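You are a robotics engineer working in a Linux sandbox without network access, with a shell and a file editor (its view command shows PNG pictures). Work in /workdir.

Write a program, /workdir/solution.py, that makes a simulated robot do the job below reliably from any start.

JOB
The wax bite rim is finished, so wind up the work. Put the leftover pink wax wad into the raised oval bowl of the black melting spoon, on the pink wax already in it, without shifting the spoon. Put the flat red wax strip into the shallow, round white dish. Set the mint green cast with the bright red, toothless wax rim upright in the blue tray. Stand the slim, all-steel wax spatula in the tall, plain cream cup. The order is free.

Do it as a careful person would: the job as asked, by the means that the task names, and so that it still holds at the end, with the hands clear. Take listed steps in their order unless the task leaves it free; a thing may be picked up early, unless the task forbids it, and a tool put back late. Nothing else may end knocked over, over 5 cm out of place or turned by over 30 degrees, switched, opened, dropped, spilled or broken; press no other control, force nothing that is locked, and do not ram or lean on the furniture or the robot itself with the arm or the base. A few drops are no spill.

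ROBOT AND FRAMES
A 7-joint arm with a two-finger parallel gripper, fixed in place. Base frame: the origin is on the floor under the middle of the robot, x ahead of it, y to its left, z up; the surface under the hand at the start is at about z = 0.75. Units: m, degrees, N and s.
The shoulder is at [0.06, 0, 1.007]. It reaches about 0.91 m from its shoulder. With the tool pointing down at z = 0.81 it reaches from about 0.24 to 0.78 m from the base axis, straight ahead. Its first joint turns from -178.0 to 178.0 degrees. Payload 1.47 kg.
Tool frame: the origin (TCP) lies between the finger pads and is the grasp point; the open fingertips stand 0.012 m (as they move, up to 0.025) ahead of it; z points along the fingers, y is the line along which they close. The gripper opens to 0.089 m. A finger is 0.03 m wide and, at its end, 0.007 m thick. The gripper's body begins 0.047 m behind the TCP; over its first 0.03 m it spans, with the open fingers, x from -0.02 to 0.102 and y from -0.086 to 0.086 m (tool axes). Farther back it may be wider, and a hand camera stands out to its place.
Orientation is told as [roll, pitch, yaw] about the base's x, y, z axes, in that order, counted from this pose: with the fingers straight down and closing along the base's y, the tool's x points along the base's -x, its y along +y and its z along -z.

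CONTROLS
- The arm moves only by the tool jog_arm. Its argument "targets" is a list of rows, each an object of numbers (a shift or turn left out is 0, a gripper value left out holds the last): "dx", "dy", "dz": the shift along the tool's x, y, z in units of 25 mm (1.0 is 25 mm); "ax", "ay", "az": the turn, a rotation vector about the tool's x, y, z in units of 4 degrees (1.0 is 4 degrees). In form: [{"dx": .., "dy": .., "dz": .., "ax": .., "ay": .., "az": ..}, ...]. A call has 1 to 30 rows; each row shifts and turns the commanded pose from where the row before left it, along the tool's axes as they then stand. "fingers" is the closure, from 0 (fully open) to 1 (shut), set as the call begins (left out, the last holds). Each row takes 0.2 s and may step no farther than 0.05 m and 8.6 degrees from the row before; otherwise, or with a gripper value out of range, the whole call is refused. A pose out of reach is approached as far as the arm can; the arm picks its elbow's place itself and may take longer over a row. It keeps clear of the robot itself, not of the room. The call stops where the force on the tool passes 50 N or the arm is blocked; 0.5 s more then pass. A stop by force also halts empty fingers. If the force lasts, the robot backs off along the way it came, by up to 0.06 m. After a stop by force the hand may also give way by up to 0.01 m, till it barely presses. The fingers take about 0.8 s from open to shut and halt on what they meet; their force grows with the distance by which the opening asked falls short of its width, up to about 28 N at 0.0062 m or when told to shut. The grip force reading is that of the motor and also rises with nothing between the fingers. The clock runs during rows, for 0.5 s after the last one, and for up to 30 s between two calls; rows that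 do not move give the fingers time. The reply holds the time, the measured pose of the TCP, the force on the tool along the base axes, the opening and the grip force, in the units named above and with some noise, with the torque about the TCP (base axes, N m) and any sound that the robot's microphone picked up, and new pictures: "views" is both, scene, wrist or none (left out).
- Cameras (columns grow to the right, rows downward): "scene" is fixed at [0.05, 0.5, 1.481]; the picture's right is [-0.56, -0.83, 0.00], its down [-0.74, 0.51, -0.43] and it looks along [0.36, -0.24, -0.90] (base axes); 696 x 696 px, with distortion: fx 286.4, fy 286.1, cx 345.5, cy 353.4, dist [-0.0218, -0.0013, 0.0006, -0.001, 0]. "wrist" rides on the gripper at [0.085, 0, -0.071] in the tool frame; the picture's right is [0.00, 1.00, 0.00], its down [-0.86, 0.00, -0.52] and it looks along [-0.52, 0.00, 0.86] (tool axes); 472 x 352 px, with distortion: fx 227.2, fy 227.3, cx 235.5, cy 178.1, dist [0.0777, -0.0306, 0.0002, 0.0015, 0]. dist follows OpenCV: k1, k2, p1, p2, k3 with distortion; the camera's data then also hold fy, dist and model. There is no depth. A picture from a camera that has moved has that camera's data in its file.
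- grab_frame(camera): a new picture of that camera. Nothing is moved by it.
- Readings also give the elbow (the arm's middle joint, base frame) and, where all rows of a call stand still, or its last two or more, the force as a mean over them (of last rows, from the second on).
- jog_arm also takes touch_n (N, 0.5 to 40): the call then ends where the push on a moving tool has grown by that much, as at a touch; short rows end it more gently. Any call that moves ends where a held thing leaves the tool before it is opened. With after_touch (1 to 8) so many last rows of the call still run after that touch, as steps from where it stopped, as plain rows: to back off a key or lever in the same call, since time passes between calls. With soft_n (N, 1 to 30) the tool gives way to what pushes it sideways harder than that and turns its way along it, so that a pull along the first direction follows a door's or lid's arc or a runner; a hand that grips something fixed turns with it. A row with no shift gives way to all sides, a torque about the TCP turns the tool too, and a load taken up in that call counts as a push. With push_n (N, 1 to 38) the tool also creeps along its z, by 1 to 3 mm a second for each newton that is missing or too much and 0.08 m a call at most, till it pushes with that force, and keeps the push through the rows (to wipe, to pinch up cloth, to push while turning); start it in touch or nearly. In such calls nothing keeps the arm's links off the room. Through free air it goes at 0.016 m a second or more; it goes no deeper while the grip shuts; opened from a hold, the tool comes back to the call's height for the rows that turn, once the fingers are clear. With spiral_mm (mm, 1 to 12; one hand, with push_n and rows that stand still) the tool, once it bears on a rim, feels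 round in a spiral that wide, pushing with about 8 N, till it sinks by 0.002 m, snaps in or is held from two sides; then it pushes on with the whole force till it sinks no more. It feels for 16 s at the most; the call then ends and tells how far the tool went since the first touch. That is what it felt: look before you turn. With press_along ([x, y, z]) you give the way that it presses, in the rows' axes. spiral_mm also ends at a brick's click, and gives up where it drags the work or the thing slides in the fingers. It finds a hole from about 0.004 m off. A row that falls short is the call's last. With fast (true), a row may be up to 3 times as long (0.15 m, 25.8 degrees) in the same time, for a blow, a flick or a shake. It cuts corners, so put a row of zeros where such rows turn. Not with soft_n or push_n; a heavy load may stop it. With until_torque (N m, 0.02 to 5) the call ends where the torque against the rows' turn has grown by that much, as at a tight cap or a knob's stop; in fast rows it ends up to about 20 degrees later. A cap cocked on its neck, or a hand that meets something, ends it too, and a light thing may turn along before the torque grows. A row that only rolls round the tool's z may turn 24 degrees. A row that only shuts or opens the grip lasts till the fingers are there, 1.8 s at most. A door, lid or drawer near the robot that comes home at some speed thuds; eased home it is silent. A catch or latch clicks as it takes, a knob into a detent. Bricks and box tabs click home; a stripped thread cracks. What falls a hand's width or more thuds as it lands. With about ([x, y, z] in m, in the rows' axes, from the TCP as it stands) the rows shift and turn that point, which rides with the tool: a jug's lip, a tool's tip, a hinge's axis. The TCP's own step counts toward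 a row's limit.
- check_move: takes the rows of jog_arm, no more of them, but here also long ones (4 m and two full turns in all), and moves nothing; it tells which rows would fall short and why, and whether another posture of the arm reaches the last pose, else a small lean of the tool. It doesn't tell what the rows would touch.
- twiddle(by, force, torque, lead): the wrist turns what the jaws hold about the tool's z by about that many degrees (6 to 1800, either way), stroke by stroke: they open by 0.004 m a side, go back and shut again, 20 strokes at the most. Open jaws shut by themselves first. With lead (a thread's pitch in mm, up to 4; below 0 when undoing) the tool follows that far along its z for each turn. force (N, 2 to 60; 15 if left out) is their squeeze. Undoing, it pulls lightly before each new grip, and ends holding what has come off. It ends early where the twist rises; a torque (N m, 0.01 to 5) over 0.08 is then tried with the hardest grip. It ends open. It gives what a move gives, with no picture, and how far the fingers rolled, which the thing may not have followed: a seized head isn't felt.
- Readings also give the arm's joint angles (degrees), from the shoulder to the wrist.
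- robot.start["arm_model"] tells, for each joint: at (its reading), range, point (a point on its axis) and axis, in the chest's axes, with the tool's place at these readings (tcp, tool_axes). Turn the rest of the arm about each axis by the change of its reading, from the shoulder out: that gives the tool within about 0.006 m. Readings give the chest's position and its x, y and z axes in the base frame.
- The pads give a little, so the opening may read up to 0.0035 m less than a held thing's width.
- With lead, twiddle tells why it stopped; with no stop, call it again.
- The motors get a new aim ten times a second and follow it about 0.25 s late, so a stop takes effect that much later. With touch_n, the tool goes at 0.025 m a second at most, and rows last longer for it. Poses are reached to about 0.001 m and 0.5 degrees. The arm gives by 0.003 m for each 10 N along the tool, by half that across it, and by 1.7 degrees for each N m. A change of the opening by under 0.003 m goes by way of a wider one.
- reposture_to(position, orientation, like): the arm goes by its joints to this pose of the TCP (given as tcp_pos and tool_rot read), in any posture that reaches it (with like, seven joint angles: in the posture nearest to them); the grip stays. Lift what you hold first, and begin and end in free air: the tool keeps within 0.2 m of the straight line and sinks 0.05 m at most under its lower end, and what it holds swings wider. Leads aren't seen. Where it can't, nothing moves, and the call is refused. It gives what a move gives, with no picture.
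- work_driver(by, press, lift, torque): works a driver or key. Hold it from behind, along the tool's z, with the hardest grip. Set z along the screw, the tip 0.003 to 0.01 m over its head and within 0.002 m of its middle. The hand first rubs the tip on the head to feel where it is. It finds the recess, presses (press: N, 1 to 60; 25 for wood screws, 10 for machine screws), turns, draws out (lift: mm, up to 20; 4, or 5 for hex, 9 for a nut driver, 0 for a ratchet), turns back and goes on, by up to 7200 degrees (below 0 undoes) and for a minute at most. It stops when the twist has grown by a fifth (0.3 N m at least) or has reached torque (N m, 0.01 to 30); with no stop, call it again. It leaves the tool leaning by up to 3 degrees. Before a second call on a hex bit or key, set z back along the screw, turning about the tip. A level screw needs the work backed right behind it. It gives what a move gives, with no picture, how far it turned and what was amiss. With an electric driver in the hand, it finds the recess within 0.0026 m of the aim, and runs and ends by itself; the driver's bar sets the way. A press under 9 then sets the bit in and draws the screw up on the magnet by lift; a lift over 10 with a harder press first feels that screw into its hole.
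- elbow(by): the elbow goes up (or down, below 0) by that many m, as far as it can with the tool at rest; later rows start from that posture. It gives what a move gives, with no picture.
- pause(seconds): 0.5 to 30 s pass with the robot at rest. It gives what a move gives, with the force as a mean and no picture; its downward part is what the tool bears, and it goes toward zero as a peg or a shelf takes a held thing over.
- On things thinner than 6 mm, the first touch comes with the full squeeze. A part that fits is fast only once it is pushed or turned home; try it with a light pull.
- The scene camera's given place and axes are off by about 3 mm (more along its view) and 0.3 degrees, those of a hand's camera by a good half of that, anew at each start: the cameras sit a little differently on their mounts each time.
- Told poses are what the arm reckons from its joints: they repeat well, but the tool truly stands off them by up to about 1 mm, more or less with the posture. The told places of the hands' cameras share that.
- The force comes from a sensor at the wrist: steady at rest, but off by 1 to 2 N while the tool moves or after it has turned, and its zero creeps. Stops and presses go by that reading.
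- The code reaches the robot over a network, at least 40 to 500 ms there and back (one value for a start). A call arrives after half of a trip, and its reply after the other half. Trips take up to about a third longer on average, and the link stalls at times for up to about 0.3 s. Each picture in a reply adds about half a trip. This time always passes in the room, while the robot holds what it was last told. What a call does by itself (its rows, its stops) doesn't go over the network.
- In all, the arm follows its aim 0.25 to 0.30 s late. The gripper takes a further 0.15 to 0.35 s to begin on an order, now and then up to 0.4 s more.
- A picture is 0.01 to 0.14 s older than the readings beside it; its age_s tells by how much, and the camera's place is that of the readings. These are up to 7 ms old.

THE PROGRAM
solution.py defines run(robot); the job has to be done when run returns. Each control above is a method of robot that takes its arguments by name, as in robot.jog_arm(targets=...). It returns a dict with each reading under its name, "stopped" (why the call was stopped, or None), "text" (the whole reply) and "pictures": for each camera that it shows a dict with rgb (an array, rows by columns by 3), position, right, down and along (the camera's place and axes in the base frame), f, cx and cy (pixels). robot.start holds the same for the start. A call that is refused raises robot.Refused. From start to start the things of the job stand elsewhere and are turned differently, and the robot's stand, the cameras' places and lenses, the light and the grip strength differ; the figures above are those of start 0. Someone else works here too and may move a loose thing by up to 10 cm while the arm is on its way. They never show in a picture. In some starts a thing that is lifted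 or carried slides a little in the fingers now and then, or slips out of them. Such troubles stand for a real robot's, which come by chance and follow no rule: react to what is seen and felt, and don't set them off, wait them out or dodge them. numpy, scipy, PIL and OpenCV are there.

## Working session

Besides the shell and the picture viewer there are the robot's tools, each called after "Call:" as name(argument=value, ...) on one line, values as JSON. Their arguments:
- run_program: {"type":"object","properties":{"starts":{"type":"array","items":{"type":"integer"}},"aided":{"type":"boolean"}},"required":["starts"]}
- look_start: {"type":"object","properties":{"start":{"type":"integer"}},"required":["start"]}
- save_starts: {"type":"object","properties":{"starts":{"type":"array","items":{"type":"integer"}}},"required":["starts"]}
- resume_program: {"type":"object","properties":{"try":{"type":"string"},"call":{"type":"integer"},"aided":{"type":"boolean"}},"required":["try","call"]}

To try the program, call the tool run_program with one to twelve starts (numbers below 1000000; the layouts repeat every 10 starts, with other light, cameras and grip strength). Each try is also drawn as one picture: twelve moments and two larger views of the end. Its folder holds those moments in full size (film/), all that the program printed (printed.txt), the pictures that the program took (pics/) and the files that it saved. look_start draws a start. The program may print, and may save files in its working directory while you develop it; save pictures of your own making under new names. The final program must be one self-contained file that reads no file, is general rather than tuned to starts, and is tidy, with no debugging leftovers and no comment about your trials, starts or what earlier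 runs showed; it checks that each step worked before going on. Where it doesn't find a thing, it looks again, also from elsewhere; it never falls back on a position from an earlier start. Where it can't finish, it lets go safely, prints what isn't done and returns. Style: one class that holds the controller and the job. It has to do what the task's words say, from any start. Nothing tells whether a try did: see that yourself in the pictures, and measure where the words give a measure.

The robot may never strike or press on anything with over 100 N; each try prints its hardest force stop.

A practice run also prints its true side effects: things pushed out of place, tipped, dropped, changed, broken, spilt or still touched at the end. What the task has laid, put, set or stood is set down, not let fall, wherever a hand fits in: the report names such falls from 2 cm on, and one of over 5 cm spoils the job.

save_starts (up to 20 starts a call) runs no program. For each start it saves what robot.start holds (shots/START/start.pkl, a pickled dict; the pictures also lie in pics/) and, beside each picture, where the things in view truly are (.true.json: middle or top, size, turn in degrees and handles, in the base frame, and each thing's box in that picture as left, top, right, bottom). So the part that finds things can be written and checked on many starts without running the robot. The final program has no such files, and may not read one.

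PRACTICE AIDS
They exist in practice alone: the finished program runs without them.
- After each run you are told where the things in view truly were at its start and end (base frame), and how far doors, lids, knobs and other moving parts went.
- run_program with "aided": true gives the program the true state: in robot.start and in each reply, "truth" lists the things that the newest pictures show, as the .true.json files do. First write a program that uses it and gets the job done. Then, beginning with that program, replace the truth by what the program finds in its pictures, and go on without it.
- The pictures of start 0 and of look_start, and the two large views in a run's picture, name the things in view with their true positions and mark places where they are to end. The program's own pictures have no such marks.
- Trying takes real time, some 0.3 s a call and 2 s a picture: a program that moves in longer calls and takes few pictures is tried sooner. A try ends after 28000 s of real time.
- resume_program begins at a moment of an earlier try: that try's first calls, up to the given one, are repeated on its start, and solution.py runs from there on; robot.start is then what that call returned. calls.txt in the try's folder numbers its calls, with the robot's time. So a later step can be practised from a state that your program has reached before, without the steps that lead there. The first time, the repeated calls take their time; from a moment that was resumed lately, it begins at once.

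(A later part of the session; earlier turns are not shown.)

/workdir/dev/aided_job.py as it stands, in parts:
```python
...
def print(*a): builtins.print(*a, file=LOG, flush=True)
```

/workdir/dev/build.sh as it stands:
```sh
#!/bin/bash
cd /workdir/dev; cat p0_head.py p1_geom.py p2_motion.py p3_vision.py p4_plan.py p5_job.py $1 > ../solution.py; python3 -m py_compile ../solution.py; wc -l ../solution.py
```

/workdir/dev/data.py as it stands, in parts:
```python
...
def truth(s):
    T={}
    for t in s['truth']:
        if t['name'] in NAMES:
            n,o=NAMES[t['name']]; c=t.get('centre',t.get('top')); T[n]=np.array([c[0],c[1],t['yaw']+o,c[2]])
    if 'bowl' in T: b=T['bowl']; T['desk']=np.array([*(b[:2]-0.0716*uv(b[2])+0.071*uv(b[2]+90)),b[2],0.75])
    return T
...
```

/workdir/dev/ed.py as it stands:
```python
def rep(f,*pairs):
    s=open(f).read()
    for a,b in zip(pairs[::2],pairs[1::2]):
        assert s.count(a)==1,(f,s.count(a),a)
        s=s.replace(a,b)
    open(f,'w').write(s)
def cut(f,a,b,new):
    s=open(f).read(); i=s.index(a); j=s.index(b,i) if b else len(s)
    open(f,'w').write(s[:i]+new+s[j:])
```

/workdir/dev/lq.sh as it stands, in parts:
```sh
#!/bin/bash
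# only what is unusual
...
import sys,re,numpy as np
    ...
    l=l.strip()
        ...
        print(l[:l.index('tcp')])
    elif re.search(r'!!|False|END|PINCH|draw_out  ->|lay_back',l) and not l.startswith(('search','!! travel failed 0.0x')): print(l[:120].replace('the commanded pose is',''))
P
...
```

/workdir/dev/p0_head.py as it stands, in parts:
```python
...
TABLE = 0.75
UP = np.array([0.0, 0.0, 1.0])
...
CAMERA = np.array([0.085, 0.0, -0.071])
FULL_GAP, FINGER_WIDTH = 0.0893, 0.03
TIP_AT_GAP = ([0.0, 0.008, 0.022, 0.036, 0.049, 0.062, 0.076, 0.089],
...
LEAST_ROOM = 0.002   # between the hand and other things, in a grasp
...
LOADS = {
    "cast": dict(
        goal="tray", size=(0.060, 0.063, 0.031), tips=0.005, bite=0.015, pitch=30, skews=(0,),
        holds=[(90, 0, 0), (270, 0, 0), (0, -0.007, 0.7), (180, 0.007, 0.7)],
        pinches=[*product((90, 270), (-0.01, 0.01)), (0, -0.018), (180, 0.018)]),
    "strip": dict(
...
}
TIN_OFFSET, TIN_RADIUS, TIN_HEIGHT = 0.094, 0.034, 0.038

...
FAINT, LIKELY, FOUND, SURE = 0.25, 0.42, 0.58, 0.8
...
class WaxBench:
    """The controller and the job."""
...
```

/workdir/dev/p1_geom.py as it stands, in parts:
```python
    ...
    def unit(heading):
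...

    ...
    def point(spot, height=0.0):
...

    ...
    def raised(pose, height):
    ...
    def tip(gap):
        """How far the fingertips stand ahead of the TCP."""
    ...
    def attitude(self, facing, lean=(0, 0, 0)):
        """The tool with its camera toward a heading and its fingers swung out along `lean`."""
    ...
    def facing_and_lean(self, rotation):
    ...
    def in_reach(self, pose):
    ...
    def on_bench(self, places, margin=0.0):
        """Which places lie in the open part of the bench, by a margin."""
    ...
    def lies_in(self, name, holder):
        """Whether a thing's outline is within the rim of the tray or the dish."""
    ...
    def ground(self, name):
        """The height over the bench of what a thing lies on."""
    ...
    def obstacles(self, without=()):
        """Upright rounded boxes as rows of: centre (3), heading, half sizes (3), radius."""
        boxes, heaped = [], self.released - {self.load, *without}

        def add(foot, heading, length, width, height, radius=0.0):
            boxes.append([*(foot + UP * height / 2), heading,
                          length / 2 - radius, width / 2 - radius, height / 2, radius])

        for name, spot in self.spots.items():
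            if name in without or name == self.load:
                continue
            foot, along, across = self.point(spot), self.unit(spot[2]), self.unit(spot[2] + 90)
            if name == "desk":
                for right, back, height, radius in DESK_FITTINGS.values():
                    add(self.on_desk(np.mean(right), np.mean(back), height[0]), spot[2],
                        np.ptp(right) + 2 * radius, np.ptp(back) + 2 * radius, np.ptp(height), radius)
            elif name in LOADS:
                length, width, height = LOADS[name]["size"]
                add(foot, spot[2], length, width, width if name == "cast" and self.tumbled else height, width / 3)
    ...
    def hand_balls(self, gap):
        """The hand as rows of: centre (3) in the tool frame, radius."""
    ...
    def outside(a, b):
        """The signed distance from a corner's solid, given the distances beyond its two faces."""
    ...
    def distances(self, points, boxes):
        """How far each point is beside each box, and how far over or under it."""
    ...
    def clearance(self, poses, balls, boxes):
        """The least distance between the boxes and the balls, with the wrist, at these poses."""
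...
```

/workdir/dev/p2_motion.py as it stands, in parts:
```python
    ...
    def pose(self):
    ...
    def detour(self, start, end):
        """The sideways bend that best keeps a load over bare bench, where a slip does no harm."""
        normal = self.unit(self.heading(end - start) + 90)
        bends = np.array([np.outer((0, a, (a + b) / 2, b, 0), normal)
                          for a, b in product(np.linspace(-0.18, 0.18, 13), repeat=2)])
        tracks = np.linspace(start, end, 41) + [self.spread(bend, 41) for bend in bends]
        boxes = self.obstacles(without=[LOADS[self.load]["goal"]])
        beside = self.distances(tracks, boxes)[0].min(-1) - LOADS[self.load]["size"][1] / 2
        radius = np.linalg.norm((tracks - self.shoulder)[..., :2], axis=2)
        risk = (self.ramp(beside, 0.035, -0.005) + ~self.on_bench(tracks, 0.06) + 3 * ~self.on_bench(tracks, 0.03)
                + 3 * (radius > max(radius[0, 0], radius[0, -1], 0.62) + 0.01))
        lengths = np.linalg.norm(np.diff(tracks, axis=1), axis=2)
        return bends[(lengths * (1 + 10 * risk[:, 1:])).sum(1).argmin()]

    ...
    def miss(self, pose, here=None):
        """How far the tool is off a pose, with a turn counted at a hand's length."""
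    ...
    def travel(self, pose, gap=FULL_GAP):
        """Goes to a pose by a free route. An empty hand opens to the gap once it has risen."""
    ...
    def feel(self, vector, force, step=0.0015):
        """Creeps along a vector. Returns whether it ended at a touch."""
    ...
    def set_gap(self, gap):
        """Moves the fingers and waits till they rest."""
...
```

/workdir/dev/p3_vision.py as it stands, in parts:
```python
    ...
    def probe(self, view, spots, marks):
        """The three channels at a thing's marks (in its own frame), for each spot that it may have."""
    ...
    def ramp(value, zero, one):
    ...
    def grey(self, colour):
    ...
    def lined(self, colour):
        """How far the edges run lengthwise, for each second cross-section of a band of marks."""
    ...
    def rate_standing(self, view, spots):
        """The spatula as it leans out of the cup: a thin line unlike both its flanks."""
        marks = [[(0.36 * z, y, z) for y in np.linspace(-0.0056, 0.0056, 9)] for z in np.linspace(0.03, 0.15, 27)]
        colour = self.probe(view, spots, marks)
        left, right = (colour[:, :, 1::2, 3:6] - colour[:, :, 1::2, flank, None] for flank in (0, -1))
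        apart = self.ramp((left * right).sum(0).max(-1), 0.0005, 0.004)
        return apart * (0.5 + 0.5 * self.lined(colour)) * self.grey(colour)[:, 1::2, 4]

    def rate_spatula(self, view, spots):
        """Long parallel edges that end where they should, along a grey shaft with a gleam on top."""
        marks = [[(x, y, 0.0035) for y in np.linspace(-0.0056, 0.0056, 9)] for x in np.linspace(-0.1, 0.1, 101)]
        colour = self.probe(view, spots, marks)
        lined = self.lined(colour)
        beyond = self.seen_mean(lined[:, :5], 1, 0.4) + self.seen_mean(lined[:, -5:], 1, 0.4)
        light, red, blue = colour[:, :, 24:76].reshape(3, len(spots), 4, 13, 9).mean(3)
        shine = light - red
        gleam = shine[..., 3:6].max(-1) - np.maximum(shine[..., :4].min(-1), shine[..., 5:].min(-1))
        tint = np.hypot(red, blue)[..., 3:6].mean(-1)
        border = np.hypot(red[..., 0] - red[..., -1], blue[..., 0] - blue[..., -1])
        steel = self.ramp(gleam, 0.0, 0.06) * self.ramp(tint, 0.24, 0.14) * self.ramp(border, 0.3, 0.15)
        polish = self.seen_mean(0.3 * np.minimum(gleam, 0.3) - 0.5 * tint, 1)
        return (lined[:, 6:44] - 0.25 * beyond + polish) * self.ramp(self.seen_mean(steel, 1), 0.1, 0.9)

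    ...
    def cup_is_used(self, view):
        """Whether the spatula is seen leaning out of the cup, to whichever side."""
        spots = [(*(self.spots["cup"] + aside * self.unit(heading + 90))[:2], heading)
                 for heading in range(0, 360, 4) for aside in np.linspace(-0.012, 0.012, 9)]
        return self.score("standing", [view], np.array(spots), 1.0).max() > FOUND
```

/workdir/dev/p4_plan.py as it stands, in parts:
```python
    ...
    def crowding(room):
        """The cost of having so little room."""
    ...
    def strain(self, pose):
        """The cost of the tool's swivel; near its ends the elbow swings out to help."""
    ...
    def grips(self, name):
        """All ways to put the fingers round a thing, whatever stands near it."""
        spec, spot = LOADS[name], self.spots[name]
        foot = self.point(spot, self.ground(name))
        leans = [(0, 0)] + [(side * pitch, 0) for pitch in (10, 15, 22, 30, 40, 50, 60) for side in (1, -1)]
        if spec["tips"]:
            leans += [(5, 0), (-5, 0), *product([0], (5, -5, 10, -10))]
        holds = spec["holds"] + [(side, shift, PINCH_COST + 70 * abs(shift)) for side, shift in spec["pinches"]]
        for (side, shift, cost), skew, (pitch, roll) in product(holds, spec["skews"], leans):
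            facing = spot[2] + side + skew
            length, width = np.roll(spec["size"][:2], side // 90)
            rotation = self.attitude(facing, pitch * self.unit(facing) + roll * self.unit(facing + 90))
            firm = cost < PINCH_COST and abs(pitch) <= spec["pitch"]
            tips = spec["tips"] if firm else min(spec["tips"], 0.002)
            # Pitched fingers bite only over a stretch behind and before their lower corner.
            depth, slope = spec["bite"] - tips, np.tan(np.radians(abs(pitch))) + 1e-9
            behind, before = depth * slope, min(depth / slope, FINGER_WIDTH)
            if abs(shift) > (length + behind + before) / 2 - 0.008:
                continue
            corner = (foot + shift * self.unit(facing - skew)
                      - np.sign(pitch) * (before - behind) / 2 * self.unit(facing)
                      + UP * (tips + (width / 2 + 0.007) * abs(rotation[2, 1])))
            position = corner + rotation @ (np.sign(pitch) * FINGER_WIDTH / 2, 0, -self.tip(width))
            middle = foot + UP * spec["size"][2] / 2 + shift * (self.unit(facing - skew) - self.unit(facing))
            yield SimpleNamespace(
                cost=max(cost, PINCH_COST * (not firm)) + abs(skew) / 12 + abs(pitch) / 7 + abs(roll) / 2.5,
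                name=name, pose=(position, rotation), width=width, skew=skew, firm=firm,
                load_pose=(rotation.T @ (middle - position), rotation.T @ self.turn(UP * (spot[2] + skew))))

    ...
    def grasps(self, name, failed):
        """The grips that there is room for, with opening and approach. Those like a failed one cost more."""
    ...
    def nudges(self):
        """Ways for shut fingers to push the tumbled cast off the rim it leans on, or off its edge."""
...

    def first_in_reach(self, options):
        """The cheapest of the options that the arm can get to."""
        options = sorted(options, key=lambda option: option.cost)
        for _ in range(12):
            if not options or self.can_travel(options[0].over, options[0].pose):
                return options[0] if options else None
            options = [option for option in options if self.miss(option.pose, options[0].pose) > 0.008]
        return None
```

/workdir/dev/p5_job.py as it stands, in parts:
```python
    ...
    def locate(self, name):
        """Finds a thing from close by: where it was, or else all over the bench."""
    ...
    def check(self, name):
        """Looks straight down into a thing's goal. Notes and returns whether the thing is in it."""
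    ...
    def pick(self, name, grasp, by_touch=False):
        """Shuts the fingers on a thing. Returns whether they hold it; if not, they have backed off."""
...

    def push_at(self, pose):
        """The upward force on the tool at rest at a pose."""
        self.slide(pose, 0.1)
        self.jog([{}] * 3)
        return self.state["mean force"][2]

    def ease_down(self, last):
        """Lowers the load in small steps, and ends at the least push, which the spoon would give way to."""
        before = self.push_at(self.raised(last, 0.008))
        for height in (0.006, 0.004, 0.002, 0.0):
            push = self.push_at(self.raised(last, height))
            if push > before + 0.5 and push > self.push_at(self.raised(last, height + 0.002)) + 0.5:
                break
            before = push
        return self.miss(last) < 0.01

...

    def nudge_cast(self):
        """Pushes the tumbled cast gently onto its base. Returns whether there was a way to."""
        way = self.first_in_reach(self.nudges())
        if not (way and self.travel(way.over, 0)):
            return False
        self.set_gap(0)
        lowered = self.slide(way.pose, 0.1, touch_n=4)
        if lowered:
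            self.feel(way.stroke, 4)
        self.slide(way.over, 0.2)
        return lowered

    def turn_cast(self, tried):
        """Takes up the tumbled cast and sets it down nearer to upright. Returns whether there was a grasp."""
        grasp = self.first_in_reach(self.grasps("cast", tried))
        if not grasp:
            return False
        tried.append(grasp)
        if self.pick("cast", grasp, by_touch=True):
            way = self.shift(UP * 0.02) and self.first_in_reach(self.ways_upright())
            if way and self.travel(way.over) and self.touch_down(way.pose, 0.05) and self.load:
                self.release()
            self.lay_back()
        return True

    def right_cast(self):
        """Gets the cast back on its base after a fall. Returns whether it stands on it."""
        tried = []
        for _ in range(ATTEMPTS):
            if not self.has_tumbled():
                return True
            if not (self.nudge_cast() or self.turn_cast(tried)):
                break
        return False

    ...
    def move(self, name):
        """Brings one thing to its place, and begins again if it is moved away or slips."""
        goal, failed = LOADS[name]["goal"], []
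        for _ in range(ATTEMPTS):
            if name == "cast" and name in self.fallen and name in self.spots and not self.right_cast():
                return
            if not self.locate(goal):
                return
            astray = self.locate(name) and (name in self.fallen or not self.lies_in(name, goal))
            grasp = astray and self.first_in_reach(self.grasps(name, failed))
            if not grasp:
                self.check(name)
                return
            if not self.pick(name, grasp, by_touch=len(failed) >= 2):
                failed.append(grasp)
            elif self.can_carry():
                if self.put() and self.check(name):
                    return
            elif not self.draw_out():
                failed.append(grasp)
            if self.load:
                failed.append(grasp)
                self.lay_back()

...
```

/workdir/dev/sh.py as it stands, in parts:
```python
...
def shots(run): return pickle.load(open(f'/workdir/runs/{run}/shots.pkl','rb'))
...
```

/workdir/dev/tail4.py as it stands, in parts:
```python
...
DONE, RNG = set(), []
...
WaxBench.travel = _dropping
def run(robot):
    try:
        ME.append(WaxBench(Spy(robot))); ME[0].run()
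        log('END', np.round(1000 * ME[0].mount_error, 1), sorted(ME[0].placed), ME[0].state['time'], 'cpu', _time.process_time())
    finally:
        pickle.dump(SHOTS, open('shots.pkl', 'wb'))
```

```bash
cd /workdir/dev; cat > /tmp/e.py <<'EOF'
import sys; sys.path.insert(0,'/workdir/dev')
from ed import *
cut('p3_vision.py', '        marks = [[(0.36 * z, y, z)', '    def rate_spatula', '''        marks = [[(0.36 * z, y, z) for y in np.linspace(-0.0056, 0.0056, 9)] for z in np.linspace(0, 0.114, 46)]
        colour = self.probe(view, spots, marks).reshape(3, len(spots), -1, 2, 9).mean(3)
        left, right = (colour[:, :, 1::2, 3:6] - colour[:, :, 1::2, flank, None] for flank in (0, -1))
        unlike = self.ramp((left * right).sum(0).max(-1), 0.004, 0.04)
        return unlike * (0.3 + 0.7 * self.lined(colour)) * self.grey(colour)[:, 1::2, 4]

''')
rep('p3_vision.py', 'np.array(spots), 1.0).max() > FOUND', 'np.array(spots), 1.0).max() > LIKELY')
rep('p2_motion.py', '''        boxes = self.obstacles(without=[LOADS[self.load]["goal"]])
        beside = self.distances(tracks, boxes)[0].min(-1) - LOADS[self.load]["size"][1] / 2
''', '''        beside = self.distances(tracks, self.obstacles())[0].min(-1) - LOADS[self.load]["size"][1] / 2
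''')
rep('p1_geom.py', '''            if name in without or name == self.load:
''', '''            if name in without or name == self.load or name in self.placed & OFF_BENCH:
''')
rep('p0_head.py', '''TIN_OFFSET, TIN_RADIUS''', '''OFF_BENCH = {"wad", "spatula"}   # in their goals, these no longer lie flat at the bench's level
TIN_OFFSET, TIN_RADIUS''')
rep('p4_plan.py', '''    def first_in_reach(self, options):''', '''    def strokes(self, name):
        """The shifts along the bench that leave a thing with the most room: (cost, shift)."""
        spot, (length, width, height) = self.spots[name], LOADS[name]["size"]
        top, boxes, rated = self.point(spot, self.ground(name) + height), self.obstacles(without=[name]), []
        spine = top + np.outer(np.linspace(-0.5, 0.5, 9), length * self.unit(spot[2]))
        for side, distance in product(range(0, 360, 30), (0.025, 0.05, 0.075)):
            shift = distance * self.unit(spot[2] + side)
            track = spine + np.linspace(0.2, 1, 5)[:, None, None] * shift
            beside, above = self.distances(track, boxes[boxes[:, 2] < TABLE + 0.2])
            if self.outside(beside, above).min() > 0 and self.on_bench(track[-1], 0.015).all():
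                rated.append((200 * np.maximum(0.06 + width / 2 - beside[-1].min(-1), 0).mean(), shift))
        return sorted(rated, key=lambda stroke: stroke[0])[:8]

    def drags(self, name):
        """Ways to press the shut fingers on one end of a thing that they can't get round, and draw it clear."""
        spot, (length, _, height), options = self.spots[name], LOADS[name]["size"], []
        boxes, hand, strokes = self.obstacles(without=[name]), self.hand_balls(0), self.strokes(name)
        for end, reach, askew, lean, side in product((0, 180), (0.2, 0.33), (0, -30, 30, -55, 55),
                                                     (0, 15, 30, 45), range(0, 360, 90)):
            toward = spot[2] + end + askew
            rotation = self.attitude(toward + side, lean * self.unit(toward))
            edge = *(-np.sign(rotation[2, :2].round(2)) * (FINGER_WIDTH / 2, FINGER_THICKNESS)), self.tip(0)
            place = self.point(spot, self.ground(name) + height) - reach * length * self.unit(spot[2] + end)
            first = place - rotation @ edge, rotation
            over = self.raised(first, 0.04)
            if not (self.in_reach(first) and self.in_reach(over)):
                continue
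            for cost, stroke in strokes:
                last = first[0] + stroke, rotation
                room = self.clearance([over, first, last, self.raised(last, 0.04)], hand, boxes)
                if room > LEAST_ROOM:
                    cost += self.crowding(room) + self.strain(first) + lean / 15 + abs(askew) / 60
                    options.append(SimpleNamespace(cost=cost, pose=self.raised(first, -0.006), over=over,
                                                   stroke=stroke))
        return options

    def first_in_reach(self, options):''',
'(width / 2 + 0.007) * abs(rotation[2, 1])', '(width / 2 + FINGER_THICKNESS) * abs(rotation[2, 1])')
rep('p0_head.py', 'FULL_GAP, FINGER_WIDTH = 0.0893, 0.03', 'FULL_GAP, FINGER_WIDTH, FINGER_THICKNESS = 0.0893, 0.03, 0.007')
cut('p5_job.py', '    def nudge_cast(self):', '    def turn_cast(', '''    def push(self, options):
        """Makes the best of these strokes with shut fingers. Returns whether there was one to make."""
        way = self.first_in_reach(options)
        if not (way and self.travel(way.over, 0)):
            return False
        self.set_gap(0)
        self.feel(way.pose[0] - self.pose[0], 2.5)
        lowered = self.miss(way.pose) < 0.02
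        if lowered:
            self.feel(way.stroke, 12, 0.003)
        self.shift(UP * 0.04, 0.2)
        return lowered

''')
rep('p5_job.py', 'self.nudge_cast() or', 'self.push(self.nudges()) or',
'''            if not self.locate(goal):
                return
            astray = self.locate(name) and (name in self.fallen or not self.lies_in(name, goal))
            grasp = astray and self.first_in_reach(self.grasps(name, failed))
            if not grasp:
                self.check(name)
                return
            if not self.pick(''', '''            if not self.locate(goal) or name in self.fallen & OFF_BENCH and self.check(name):
                return
            found = self.locate(name)
            astray = found and not self.lies_in(name, goal)
            grasp = (astray or found and name in self.fallen) and self.first_in_reach(self.grasps(name, failed))
            if not grasp:
                if not (astray and self.push(self.drags(name))):
                    self.check(name)
                    return
            elif not self.pick(''')
rep('p5_job.py', 'def push_at(', 'def force_at(', 'before = self.push_at(', 'before = self.force_at(', 'push = self.push_at(', 'push = self.force_at(', 'push > self.push_at(', 'push > self.force_at(')
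for f in ('tail.py','tail4.py','tail5.py'):
    rep(f, 'nudge_cast', 'push')
EOF
python3 /tmp/e.py; ./build.sh; cat > pl2.py <<'EOF'
from ev import *
from sh import *
np.set_printoptions(suppress=True,precision=3,linewidth=200)
best=lambda L: min(L,key=lambda o:o.cost,default=None)
for run,i,n in [('022_start71',70,'spatula'),('022_start72',50,'spatula'),('022_start77',47,'spatula'),('018_start61',61,'spatula'),('018_start62',70,'spatula'),('022_start71',39,'strip')]:
    S=shots(run); T={}
    for x in S[:i+3]: T.update(truth(x[1]))
    w=WB(Rb); w.state=S[i][1]; w.spots=dict(S[i][2]); w.spots[n]=T[n][:3]; w.placed=set(S[i][5]); w.released=w.placed|{n}
    g=best(w.grasps(n,[])); t=time.time(); D=w.drags(n); d=best(D)
    print(run,n,w.spots[n],'grasp',g and (round(g.cost,1),g.skew,g.firm),'drag',len(D),d and (round(d.cost,1),d.stroke,w.facing_and_lean(d.pose[1])[1]),'%.1f s'%(time.time()-t))
EOF
OMP_NUM_THREADS=1 python3 pl2.py
```

```text
1529 ../solution.py
022_start71 spatula [  0.44    0.411 115.   ] grasp (np.float64(19.5), -35, False) drag 293 (np.float64(1.7), array([0.043, 0.061, 0.   ]), array([0., 0., 0.])) 0.9 s
022_start72 spatula [  0.405   0.376 125.   ] grasp (np.float64(13.5), 0, False) drag 241 (np.float64(3.4), array([0.075, 0.007, 0.   ]), array([-27.189,  12.679,   0.   ])) 1.0 s
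022_start77 spatula [   0.524   -0.042 -103.   ] grasp (np.float64(6.8), 0, True) drag 70 (np.float64(3.3), array([ 0.073, -0.017,  0.   ]), array([-10.037,  11.147,   0.   ])) 1.0 s
018_start61 spatula [  0.438   0.436 140.   ] grasp (np.float64(19.8), 35, False) drag 415 (np.float64(1.7), array([ 0.074, -0.013,  0.   ]), array([0., 0., 0.])) 0.9 s
018_start62 spatula [  0.392   0.346 164.   ] grasp (np.float64(8.9), 0, True) drag 127 (np.float64(6.6), array([ 0.052, -0.054,  0.   ]), array([-28.838,   8.269,   0.   ])) 0.9 s
022_start71 strip [   0.177    0.737 -136.   ] grasp None drag 0 None 0.1 s
```

```bash
cd /workdir/dev; cat > /tmp/e.py <<'EOF'
import sys; sys.path.insert(0,'/workdir/dev')
from ed import *
cut('p4_plan.py','    def strokes(self','    def drags(','''    def strokes(self, name):
        """The shifts along the bench that leave a thing with the most room: (cost, shift)."""
        spot, (length, width, _) = self.spots[name], LOADS[name]["size"]
        spine = self.point(spot) + np.outer(np.linspace(-0.5, 0.5, 9), length * self.unit(spot[2]))
        boxes, rated = self.obstacles(without=[name]), []
        for side, distance in product(range(0, 360, 30), (0.02, 0.035, 0.05, 0.075)):
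            shift = distance * self.unit(spot[2] + side)
            beside, above = self.distances(spine + shift, boxes[boxes[:, 2] < TABLE + 0.2])
            if self.outside(beside, above).min() > width / 2 and self.on_bench(spine + shift, 0.015).all():
                rated.append((200 * np.maximum(0.06 + width / 2 - beside.min(1), 0).mean(), shift))
        return sorted(rated, key=lambda stroke: stroke[0])

''')
cut('p4_plan.py','            if not (self.in_reach(first) and self.in_reach(over)):','    def first_in_reach','''            if not (self.in_reach(first) and self.clearance([over, first], hand, boxes) > LEAST_ROOM):
                continue
            for cost, stroke in strokes:
                path = [(first[0] + share * stroke, rotation) for share in np.linspace(0, 1, 5)]
                room = self.clearance([over, *path, self.raised(path[-1], 0.04)], hand, boxes)
                if room > LEAST_ROOM:
                    options.append(SimpleNamespace(
                        cost=cost + self.crowding(room) + self.strain(first) + lean / 15 + abs(askew) / 60,
                        pose=self.raised(first, -0.006), over=over, stroke=stroke))
                    break
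        return options

''')
t=open('tail4.py').read()
i=t.index('def run(robot)')
open('tail6.py','w').write(t[:i]+'''
_g = WaxBench.grasps
WaxBench.grasps = lambda w, n, f: [o for o in _g(w, n, f) if o.cost < 6 or n == 'cast']
DONE.add('cast')
'''+t[i:])
EOF
python3 /tmp/e.py; ./build.sh tail6.py; OMP_NUM_THREADS=1 python3 pl2.py
```

```text
1620 ../solution.py
022_start71 spatula [  0.44    0.411 115.   ] grasp (np.float64(19.5), -35, False) drag 43 (np.float64(1.7), array([0.043, 0.061, 0.   ]), array([0., 0., 0.])) 0.2 s
022_start72 spatula [  0.405   0.376 125.   ] grasp (np.float64(13.5), 0, False) drag 44 (np.float64(3.4), array([0.075, 0.007, 0.   ]), array([-27.189,  12.679,   0.   ])) 0.2 s
022_start77 spatula [   0.524   -0.042 -103.   ] grasp (np.float64(6.8), 0, True) drag 12 (np.float64(3.3), array([ 0.073, -0.017,  0.   ]), array([-10.037,  11.147,   0.   ])) 0.2 s
018_start61 spatula [  0.438   0.436 140.   ] grasp (np.float64(19.8), 35, False) drag 61 (np.float64(1.7), array([ 0.074, -0.013,  0.   ]), array([0., 0., 0.])) 0.2 s
018_start62 spatula [  0.392   0.346 164.   ] grasp (np.float64(8.9), 0, True) drag 36 (np.float64(5.6), array([0.054, 0.052, 0.   ]), array([-28.838,   8.269,   0.   ])) 0.2 s
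022_start71 strip [   0.177    0.737 -136.   ] grasp None drag 0 None 0.1 s
```

Call:
run_program(starts=[71,72,77,73], aided=true)

```text
start 71: the program ran to its end; ended at 899 s after 466 calls; force stops 0; side effects: wax plate tipped; wax plate was dropped, not set down; picture: runs/023_start71/film.png
truly, at the start (base frame, m): pink wax wad middle [0.209, 0.356, 0.76], turned 165.0 degrees; melting spoon bowl top [0.422, 0.388, 0.815], turned -45.0 degrees; red wax strip middle [0.331, 0.276, 0.752], turned 138.0 degrees; white plastic dish middle [0.178, 0.768, 0.758], turned -5.0 degrees; mint cast with wax rim middle [0.42, 0.618, 0.766], turned 147.0 degrees; finished tray top [0.028, 0.646, 0.754], turned -104.0 degrees; steel wax spatula middle [0.611, 0.482, 0.754], turned -137.0 degrees; instrument cup middle [0.502, 0.296, 0.798], turned 78.0 degrees; wax melting spoon middle [0.387, 0.419, 0.787], turned -45.0 degrees; beige note middle [0.488, 0.704, 1.012], turned -45.0 degrees; cream note middle [0.539, 0.642, 1.012], turned -45.0 degrees; blue job tray middle [0.028, 0.646, 0.765], turned -104.0 degrees
truly, at the end (base frame, m): pink wax wad middle [0.539, 0.331, 0.759], turned -69.0 degrees; melting spoon bowl top [0.409, 0.378, 0.815], turned -48.0 degrees; red wax strip middle [0.181, 0.741, 0.763], turned -157.0 degrees; white plastic dish middle [0.178, 0.768, 0.758], turned -5.0 degrees; mint cast with wax rim middle [0.029, 0.647, 0.769], turned 165.0 degrees; finished tray top [0.028, 0.646, 0.754], turned -104.0 degrees; instrument cup middle [0.502, 0.296, 0.798], turned 78.0 degrees; blue job tray middle [0.028, 0.646, 0.765], turned -104.0 degrees
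truly, parts that move: tooth case lid turns from 0 (shut) to 150 (open) degrees: -0 at the start, -0 to -0 on the way, -0 at the end; tooth case lid turns from 0 (shut) to 150 (open) degrees: -0 at the start, -0 to -0 on the way, -0 at the end; tooth case lid turns from 0 (shut) to 150 (open) degrees: -0 at the start, -0 to -0 on the way, -0 at the end; tooth case lid turns from 0 (shut) to 150 (open) degrees: -0 at the start, -0 to -0 on the way, -0 at the end; tooth case lid turns from 0 (shut) to 150 (open) degrees: -0 at the start, -0 to -0 on the way, -0 at the end; tooth case lid turns from 0 (shut) to 150 (open) degrees: -0 at the start, -0 to -0 on the way, -0 at the end; tooth case lid turns from 0 (shut) to 150 (open) degrees: -0 at the start, -0 to -0 on the way, -0 at the end; tooth case lid turns from 0 (shut) to 150 (open) degrees: -0 at the start, -0 to -0 on the way, -0 at the end
Not done: the wad was not seen in the bowl.

start 72: the program ran to its end; ended at 1155 s after 538 calls; force stops 0; side effects: finished tray was pushed out of place; picture: runs/023_start72/film.png
truly, at the start (base frame, m): pink wax wad middle [0.326, 0.186, 0.76], turned 92.0 degrees; melting spoon bowl top [0.387, 0.353, 0.815], turned -45.0 degrees; red wax strip middle [0.226, 0.301, 0.752], turned 141.0 degrees; white plastic dish middle [0.145, 0.761, 0.758], turned 15.0 degrees; mint cast with wax rim middle [0.399, 0.601, 0.766], turned 0.0 degrees; finished tray top [0.117, 0.479, 0.754], turned 84.0 degrees; steel wax spatula middle [0.455, 0.456, 0.754], turned 133.0 degrees; instrument cup middle [0.426, 0.216, 0.798], turned -72.0 degrees; cream note middle [0.504, 0.606, 1.012], turned -45.0 degrees; beige note middle [0.452, 0.669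, 1.012], turned -45.0 degrees; wax melting spoon middle [0.351, 0.384, 0.787], turned -45.0 degrees; yellow note middle [0.37, 0.75, 1.027], turned -45.0 degrees; white note middle [0.656, 0.462, 1.012], turned -45.0 degrees; blue job tray middle [0.117, 0.479, 0.765], turned 84.0 degrees; blue study cast middle [0.571, 0.684, 1.071], turned -43.0 degrees; cream study cast middle [0.635, 0.62, 1.074], turned -31.0 degrees
truly, at the end (base frame, m): pink wax wad middle [0.385, 0.351, 0.828], turned 47.0 degrees; melting spoon bowl top [0.386, 0.351, 0.815], turned -46.0 degrees; red wax strip middle [0.151, 0.735, 0.764], turned 82.0 degrees; white plastic dish middle [0.145, 0.761, 0.758], turned 15.0 degrees; mint cast with wax rim middle [0.039, 0.465, 0.769], turned 17.0 degrees; finished tray top [0.037, 0.465, 0.754], turned 106.0 degrees; steel wax spatula middle [0.39, 0.39, 0.753], turned 123.0 degrees; instrument cup middle [0.426, 0.216, 0.798], turned -72.0 degrees; blue job tray middle [0.037, 0.465, 0.765], turned 106.0 degrees; wax melting spoon middle [0.351, 0.383, 0.787], turned -46.0 degrees
truly, parts that move: tooth case lid turns from 0 (shut) to 150 (open) degrees: -0 at the start, -0 to -0 on the way, -0 at the end; tooth case lid turns from 0 (shut) to 150 (open) degrees: -0 at the start, -0 to -0 on the way, -0 at the end; tooth case lid turns from 0 (shut) to 150 (open) degrees: -0 at the start, -0 to -0 on the way, -0 at the end; tooth case lid turns from 0 (shut) to 150 (open) degrees: -0 at the start, -0 to -0 on the way, -0 at the end; tooth case lid turns from 0 (shut) to 150 (open) degrees: -0 at the start, -0 to -0 on the way, -0 at the end; tooth case lid turns from 0 (shut) to 150 (open) degrees: -0 at the start, -0 to -0 on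 the way, -0 at the end; tooth case lid turns from 0 (shut) to 150 (open) degrees: -0 at the start, -0 to -0 on the way, -0 at the end; tooth case lid turns from 0 (shut) to 150 (open) degrees: -0 at the start, -0 to -0 on the way, -0 at the end
Not done: the strip was not seen in the dish.
Not done: the spatula was not seen in the cup.

start 77: the program ran to its end; ended at 410 s after 226 calls; force stops 0; side effects: none; picture: runs/023_start77/film.png
truly, at the start (base frame, m): pink wax wad middle [0.363, 0.269, 0.76], turned -74.0 degrees; melting spoon bowl top [0.523, -0.025, 0.815], turned -90.0 degrees; red wax strip middle [0.381, 0.067, 0.752], turned 93.0 degrees; white plastic dish middle [0.66, 0.386, 0.758], turned -123.0 degrees; mint cast with wax rim middle [0.672, 0.202, 0.766], turned -5.0 degrees; finished tray top [0.424, 0.458, 0.754], turned -100.0 degrees; steel wax spatula middle [0.63, -0.07, 0.754], turned -97.0 degrees; instrument cup middle [0.448, -0.158, 0.798], turned -102.0 degrees; wax melting spoon middle [0.52, 0.023, 0.787], turned -90.0 degrees; cream note middle [0.785, 0.072, 1.012], turned -90.0 degrees; white note middle [0.791, -0.137, 1.012], turned -90.0 degrees; beige note middle [0.793, 0.153, 1.012], turned -90.0 degrees; torch head middle [0.7, -0.276, 0.828], turned -90.0 degrees; oilcloth mat middle [0.734, 0.03, 0.75], turned -90.0 degrees; wick holder middle [0.765, -0.019, 0.777], turned -90.0 degrees
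truly, at the end (base frame, m): pink wax wad middle [0.524, -0.024, 0.828], turned -179.0 degrees; melting spoon bowl top [0.523, -0.025, 0.815], turned -90.0 degrees; red wax strip middle [0.653, 0.385, 0.756], turned -178.0 degrees; white plastic dish middle [0.66, 0.386, 0.758], turned -123.0 degrees; mint cast with wax rim middle [0.422, 0.459, 0.769], turned 79.0 degrees; finished tray top [0.424, 0.458, 0.754], turned -100.0 degrees; steel wax spatula middle [0.442, -0.171, 0.826], turned -106.0 degrees; instrument cup middle [0.448, -0.158, 0.798], turned -102.0 degrees; blue job tray middle [0.424, 0.458, 0.765], turned -100.0 degrees; wax melting spoon middle [0.52, 0.023, 0.787], turned -90.0 degrees
truly, parts that move: tooth case lid turns from 0 (shut) to 150 (open) degrees: -0 at the start, -0 to -0 on the way, -0 at the end; tooth case lid turns from 0 (shut) to 150 (open) degrees: -0 at the start, -0 to -0 on the way, -0 at the end; tooth case lid turns from 0 (shut) to 150 (open) degrees: -0 at the start, -0 to -0 on the way, -0 at the end; tooth case lid turns from 0 (shut) to 150 (open) degrees: -0 at the start, -0 to -0 on the way, -0 at the end; tooth case lid turns from 0 (shut) to 150 (open) degrees: -0 at the start, -0 to -0 on the way, -0 at the end

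start 73: the program ran to its end; ended at 577 s after 278 calls; force stops 0; side effects: none; picture: runs/023_start73/film.png
truly, at the start (base frame, m): pink wax wad middle [0.149, 0.301, 0.76], turned 55.0 degrees; melting spoon bowl top [0.387, 0.282, 0.815], turned -45.0 degrees; red wax strip middle [0.409, 0.145, 0.752], turned -120.0 degrees; white plastic dish middle [0.209, 0.672, 0.758], turned -11.0 degrees; mint cast with wax rim middle [0.407, 0.521, 0.766], turned 171.0 degrees; finished tray top [0.116, 0.45, 0.754], turned -170.0 degrees; steel wax spatula middle [0.474, 0.363, 0.754], turned 111.0 degrees; instrument cup middle [0.528, 0.189, 0.798], turned -121.0 degrees; beige note middle [0.452, 0.598, 1.012], turned -45.0 degrees; cream note middle [0.504, 0.535, 1.012], turned -45.0 degrees; yellow note middle [0.371, 0.679, 1.027], turned -45.0 degrees; yellow study cast middle [0.507, 0.677, 1.074], turned -55.0 degrees; blue study cast middle [0.571, 0.613, 1.071], turned -43.0 degrees; cream study cast middle [0.635, 0.549, 1.074], turned -31.0 degrees; wax melting spoon middle [0.351, 0.313, 0.787], turned -45.0 degrees; white note middle [0.656, 0.391, 1.012], turned -45.0 degrees
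truly, at the end (base frame, m): pink wax wad middle [0.386, 0.283, 0.828], turned 48.0 degrees; melting spoon bowl top [0.387, 0.282, 0.815], turned -45.0 degrees; red wax strip middle [0.208, 0.674, 0.756], turned -73.0 degrees; white plastic dish middle [0.209, 0.672, 0.758], turned -11.0 degrees; mint cast with wax rim middle [0.115, 0.451, 0.769], turned -79.0 degrees; finished tray top [0.116, 0.45, 0.754], turned -170.0 degrees; steel wax spatula middle [0.526, 0.203, 0.826], turned 93.0 degrees; instrument cup middle [0.528, 0.189, 0.798], turned -121.0 degrees; blue job tray middle [0.116, 0.45, 0.765], turned -170.0 degrees; wax melting spoon middle [0.351, 0.313, 0.787], turned -45.0 degrees; yellow note middle [0.371, 0.679, 1.027], turned -45.0 degrees; beige note middle [0.452, 0.598, 1.012], turned -45.0 degrees; cream note middle [0.504, 0.535, 1.012], turned -45.0 degrees
truly, parts that move: tooth case lid turns from 0 (shut) to 150 (open) degrees: -0 at the start, -0 to -0 on the way, -0 at the end; tooth case lid turns from 0 (shut) to 150 (open) degrees: -0 at the start, -0 to -0 on the way, -0 at the end; tooth case lid turns from 0 (shut) to 150 (open) degrees: -0 at the start, -0 to -0 on the way, -0 at the end; tooth case lid turns from 0 (shut) to 150 (open) degrees: -0 at the start, -0 to -0 on the way, -0 at the end; tooth case lid turns from 0 (shut) to 150 (open) degrees: -0 at the start, -0 to -0 on the way, -0 at the end; tooth case lid turns from 0 (shut) to 150 (open) degrees: -0 at the start, -0 to -0 on the way, -0 at the end; tooth case lid turns from 0 (shut) to 150 (open) degrees: -0 at the start, -0 to -0 on the way, -0 at the end; tooth case lid turns from 0 (shut) to 150 (open) degrees: -0 at the start, -0 to -0 on the way,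 -0 at the end
```

```bash
cd /workdir/dev; sed -i 's/|draw_out  ->|/|draw_out  ->|push  ->|/' lq.sh; ./lq.sh 023 | grep -v "has_tumbled\|put  -> False\|feel  ->\|cup_is_used\|bowl_is" | cut -c1-110
```

```text
== 023_start71 Not done: the wad was not seen in the bowl.
!! DROP strip 0.001 [0.18  0.728 0.789]
!! LIES [([0.181, 0.741, 0.763], 16)] #21
!! NO WAY 0
!! DROP wad 0.008 [0.451 0.362 0.887]
!! LIES [([0.539, 0.331, 0.759], 172)] #31
check wad -> False z 0.9687 gap 0.0887
!! NO WAY 0
push  -> True z 0.8337 gap 0.0
check wad -> False z 0.9684 gap 0.0887
!! NO WAY 0
push  -> True z 0.8333 gap 0.0
check wad -> False z 0.9677 gap 0.0884
!! NO WAY 0
push  -> True z 0.8341 gap 0.0
check wad -> False z 0.968 gap 0.0884
!! NO WAY 0
push  -> True z 0.8335 gap 0.0
check wad -> False z 0.9678 gap 0.0884
!! NO WAY 0
push  -> True z 0.8342 gap 0.0
!! DROP spatula 0.028 [0.51  0.367 0.906]
!! LIES [([0.444, 0.412, 0.77], 163)] #63
check spatula -> False z 0.9891 gap 0.0887
!! NO WAY 0
!! short 484.3 ['out of reach, approached as far as the arm can: row 13 (row 13: the arm is stretched; short b
!! short 485.9 ['out of reach, approached as far as the arm can: row 5 (row 5: the arm is stretched; short by 
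push  -> True z 0.8152 gap 0.0
!! short 487.6 ['out of reach, approached as far as the arm can: row 2 (row 2: the arm is stretched; short by 
!! travel failed 0.22875669349228575 [34.4, 72.7, 17.1, 24.5, -4.6, 110.5, -63.1]
!! short 489.9 ['out of reach, approached as far as the arm can: row 2 (row 2: the arm is stretched; short by 
!! travel failed 0.18826029183554654 [34.8, 72.5, 17.1, 21.5, -4.5, 113.3, -62.9]
!! short 492.0 ['out of reach, approached as far as the arm can: row 1 (row 1: the arm is stretched; short by 
!! travel failed 0.23322563300284133 [35.0, 72.5, 16.9, 19.9, -4.3, 114.8, -62.8]
!! short 494.1 ['out of reach, approached as far as the arm can: row 2 (row 2: the arm is stretched; short by 
!! travel failed 0.156884369797604 [34.8, 70.6, 16.8, 21.2, -3.9, 115.4, -62.6]
!! short 496.1 ['out of reach, approached as far as the arm can: row 1 (row 1: the arm is stretched; short by 
!! travel failed 0.1866399468928429 [35.5, 72.1, 16.8, 16.8, -3.9, 117.9, -62.7]
!! short 498.3 ['out of reach, approached as far as the arm can: row 2 (row 2: the arm is stretched; short by 
!! travel failed 0.17264950889947114 [34.8, 69.3, 17.1, 20.3, -3.8, 117.3, -62.4]
!! short 500.2 ['out of reach, approached as far as the arm can: row 1 (row 1: the arm is stretched; short by 
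!! travel failed 0.1435072833939563 [34.8, 68.5, 17.2, 20.5, -3.7, 118.0, -62.2]
!! short 502.2 ['out of reach, approached as far as the arm can: row 1 (row 1: the arm is stretched; short by 
!! travel failed 0.1194694070940003 [35.1, 69.1, 17.2, 17.9, -3.8, 119.8, -62.1]
!! short 504.0 ['out of reach, approached as far as the arm can: row 1 (row 1: the arm is stretched; short by 
!! travel failed 0.27956112501050884 [34.4, 65.4, 16.2, 23.7, -2.4, 117.8, -62.1]
!! short 505.9 ['out of reach, approached as far as the arm can: row 1 (row 1: the arm is stretched; short by 
!! travel failed 0.45629253612168563 [34.8, 66.6, 16.1, 20.4, -2.4, 119.7, -62.1]
!! short 507.7 ['out of reach, approached as far as the arm can: row 1 (row 1: the arm is stretched; short by 
!! travel failed 0.5869246303249597 [34.7, 65.7, 16.2, 21.3, -2.3, 119.7, -61.9]
!! short 509.6 ['out of reach, approached as far as the arm can: row 1 (row 1: the arm is stretched; short by 
!! travel failed 0.6496856366231756 [34.8, 65.6, 16.0, 20.3, -2.1, 120.6, -61.9]
!! short 511.6 ['out of reach, approached as far as the arm can: row 1 (row 1: the arm is stretched; short by 
!! travel failed 0.47630426341153975 [34.0, 61.2, 16.0, 27.0, -1.9, 118.2, -61.5]
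!! short 513.8 ['out of reach, approached as far as the arm can: row 1 (row 1: the arm is stretched; short by 
!! travel failed 0.32024056683994806 [34.2, 61.7, 15.9, 25.2, -1.9, 119.5, -61.5]
!! short 515.6 ['out of reach, approached as far as the arm can: row 1 (row 1: the arm is stretched; short by 
!! travel failed 0.20663198588630866 [34.5, 62.2, 15.8, 23.1, -1.9, 120.7, -61.4]
!! short 517.7 ['out of reach, approached as far as the arm can: row 2 (row 2: the arm is stretched; short by 
check spatula -> False z 0.989 gap 0.0887
!! NO WAY 0
>> moved 558.9 steel wax spatula [0.444 0.413 0.77 ] [0.445 0.416 0.753] 
push  -> True z 0.8284 gap 0.0
check spatula -> False z 0.989 gap 0.0887
!! NO WAY 0
push  -> True z 0.8193 gap 0.0
check spatula -> False z 0.988 gap 0.0887
!! NO WAY 0
push  -> True z 0.8189 gap 0.0
check spatula -> False z 0.9894 gap 0.0887
>> moved 690.9 melting spoon bowl [0.422 0.388 0.815] [0.409 0.378 0.815] 
>> moved 690.9 steel wax spatula [0.453 0.427 0.753] [0.447 0.403 0.754] 
can_carry  -> False z 0.7752 gap 0.0072
draw_out  -> True z 0.8272 gap 0.0209
check wad -> False z 0.9682 gap 0.0884
!! NO WAY 0
!! NO WAY 0
push  -> False z 0.9786 gap 0.0884
check wad -> False z 0.9678 gap 0.0884
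check spatula -> False z 0.9891 gap 0.0884
check wad -> False z 0.9685 gap 0.0887
!! NO WAY 0
!! NO WAY 0
push  -> False z 0.9794 gap 0.0887
check wad -> False z 0.9682 gap 0.0887
END [-1.2  1.4 -0.4] ['cast', 'spatula', 'strip'] 898.7 cpu 70.527946839
== 023_start72 Not done: the strip was not seen in the dish.
Not done: the spatula was not seen in the cup.
>> moved 75.8 finished tray [0.117 0.479 0.754] [0.038 0.465 0.754] 
lay_back  ... t 77.0
lay_back  -> None z 0.8492 gap 0.0344
!! cast_pose 0.80 [0.119 0.496 0.768] tilt 6 truth [([0.119, 0.497, 0.765], 0)] #15
!! DROP strip 0.010 [0.148 0.73  0.788]
!! LIES [([0.151, 0.735, 0.764], 18)] #27
!! NO WAY 0
!! NO WAY 0
push  -> False z 0.9017 gap 0.0888
check strip -> False z 0.8998 gap 0.0888
!! DROP spatula 0.052 [0.457 0.307 0.893]
!! LIES [([0.389, 0.39, 0.753], 120)] #45
check spatula -> False z 0.9885 gap 0.0888
!! NO WAY 0
push  -> True z 0.8249 gap 0.0
check spatula -> False z 0.9893 gap 0.0888
!! NO WAY 0
push  -> True z 0.8242 gap 0.0
check spatula -> False z 0.9881 gap 0.0888
!! NO WAY 0
push  -> True z 0.8248 gap 0.0
check spatula -> False z 0.9889 gap 0.0888
!! NO WAY 0
!! NO WAY 0
push  -> False z 0.9089 gap 0.0888
check spatula -> False z 0.9888 gap 0.0888
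!! NO WAY 0
!! NO WAY 0
push  -> False z 0.9023 gap 0.0888
check strip -> False z 0.8999 gap 0.0888
check spatula -> False z 0.9893 gap 0.0888
!! NO WAY 0
push  -> True z 0.8248 gap 0.0
check spatula -> False z 0.9889 gap 0.0888
!! NO WAY 0
push  -> True z 0.8199 gap 0.0
check spatula -> False z 0.9892 gap 0.0888
!! NO WAY 0
push  -> True z 0.8251 gap 0.0
check spatula -> False z 0.9888 gap 0.0888
!! NO WAY 0
push  -> True z 0.8254 gap 0.0
check spatula -> False z 0.9889 gap 0.0883
!! NO WAY 0
push  -> True z 0.8242 gap 0.0
check spatula -> False z 0.9895 gap 0.0883
!! NO WAY 0
!! NO WAY 0
push  -> False z 0.9094 gap 0.0883
check spatula -> False z 0.9895 gap 0.0883
!! NO WAY 0
!! NO WAY 0
push  -> False z 0.9028 gap 0.0883
check strip -> False z 0.8992 gap 0.0883
check spatula -> False z 0.9889 gap 0.0883
!! NO WAY 0
push  -> True z 0.8244 gap 0.0
check spatula -> False z 0.989 gap 0.0888
!! NO WAY 0
push  -> True z 0.8247 gap 0.0
check spatula -> False z 0.9891 gap 0.0888
!! NO WAY 0
push  -> True z 0.8245 gap 0.0
check spatula -> False z 0.9889 gap 0.0888
!! NO WAY 0
push  -> True z 0.8253 gap 0.0
check spatula -> False z 0.9895 gap 0.0888
!! NO WAY 0
push  -> True z 0.8244 gap 0.0
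check spatula -> False z 0.9889 gap 0.0883
!! NO WAY 0
push  -> True z 0.8245 gap 0.0
END [0.2 0.6 0.1] ['cast', 'wad'] 1155.3 cpu 85.876806287
== 023_start73 
>> moved 128.2 red wax strip [0.409 0.145 0.752] [0.447 0.208 0.752] 
still_there strip -> False z 0.7747 gap 0.0376
pick strip -> False z 0.8303 gap 0.0376
!! DROP strip 0.016 [0.225 0.61  0.784]
!! LIES [([0.223, 0.604, 0.752], 0)] #24
!! DROP spatula 0.013 [0.531 0.236 0.937]
!! LIES [([0.557, 0.313, 0.754], 120)] #43
check spatula -> False z 0.9896 gap 0.0887
can_carry  -> False z 0.7793 gap 0.0071
draw_out  -> True z 0.8303 gap 0.0207
check spatula -> False z 0.9882 gap 0.0884
END [0.3 1.1 0.1] ['cast', 'spatula', 'strip', 'wad'] 576.9 cpu 34.231045042
== 023_start77 
!! DROP strip 0.016 [0.606 0.351 0.784]
!! LIES [([0.607, 0.353, 0.752], 0)] #19
!! NO WAY 0
>> moved 164.1 red wax strip [0.607 0.353 0.752] [0.599 0.347 0.752] 
push  -> True z 0.8198 gap 0.0
!! 254.9 stopped in row 13: the held thing left the tool;  [0.4289, 0.0971, 0.8639] 0.0
!! travel failed 0.1280843039598947 [25.5, -8.2, -10.8, 144.4, -2.1, 43.2, 65.1]
check wad -> False z 0.9686 gap 0.0888
!! DROP spatula -0.012 [ 0.463 -0.172  0.935]
!! LIES [([0.442, -0.171, 0.826], 118)] #50
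END [-0.7  0.5 -0.3] ['cast', 'spatula', 'strip', 'wad'] 409.6 cpu 31.722591423
```

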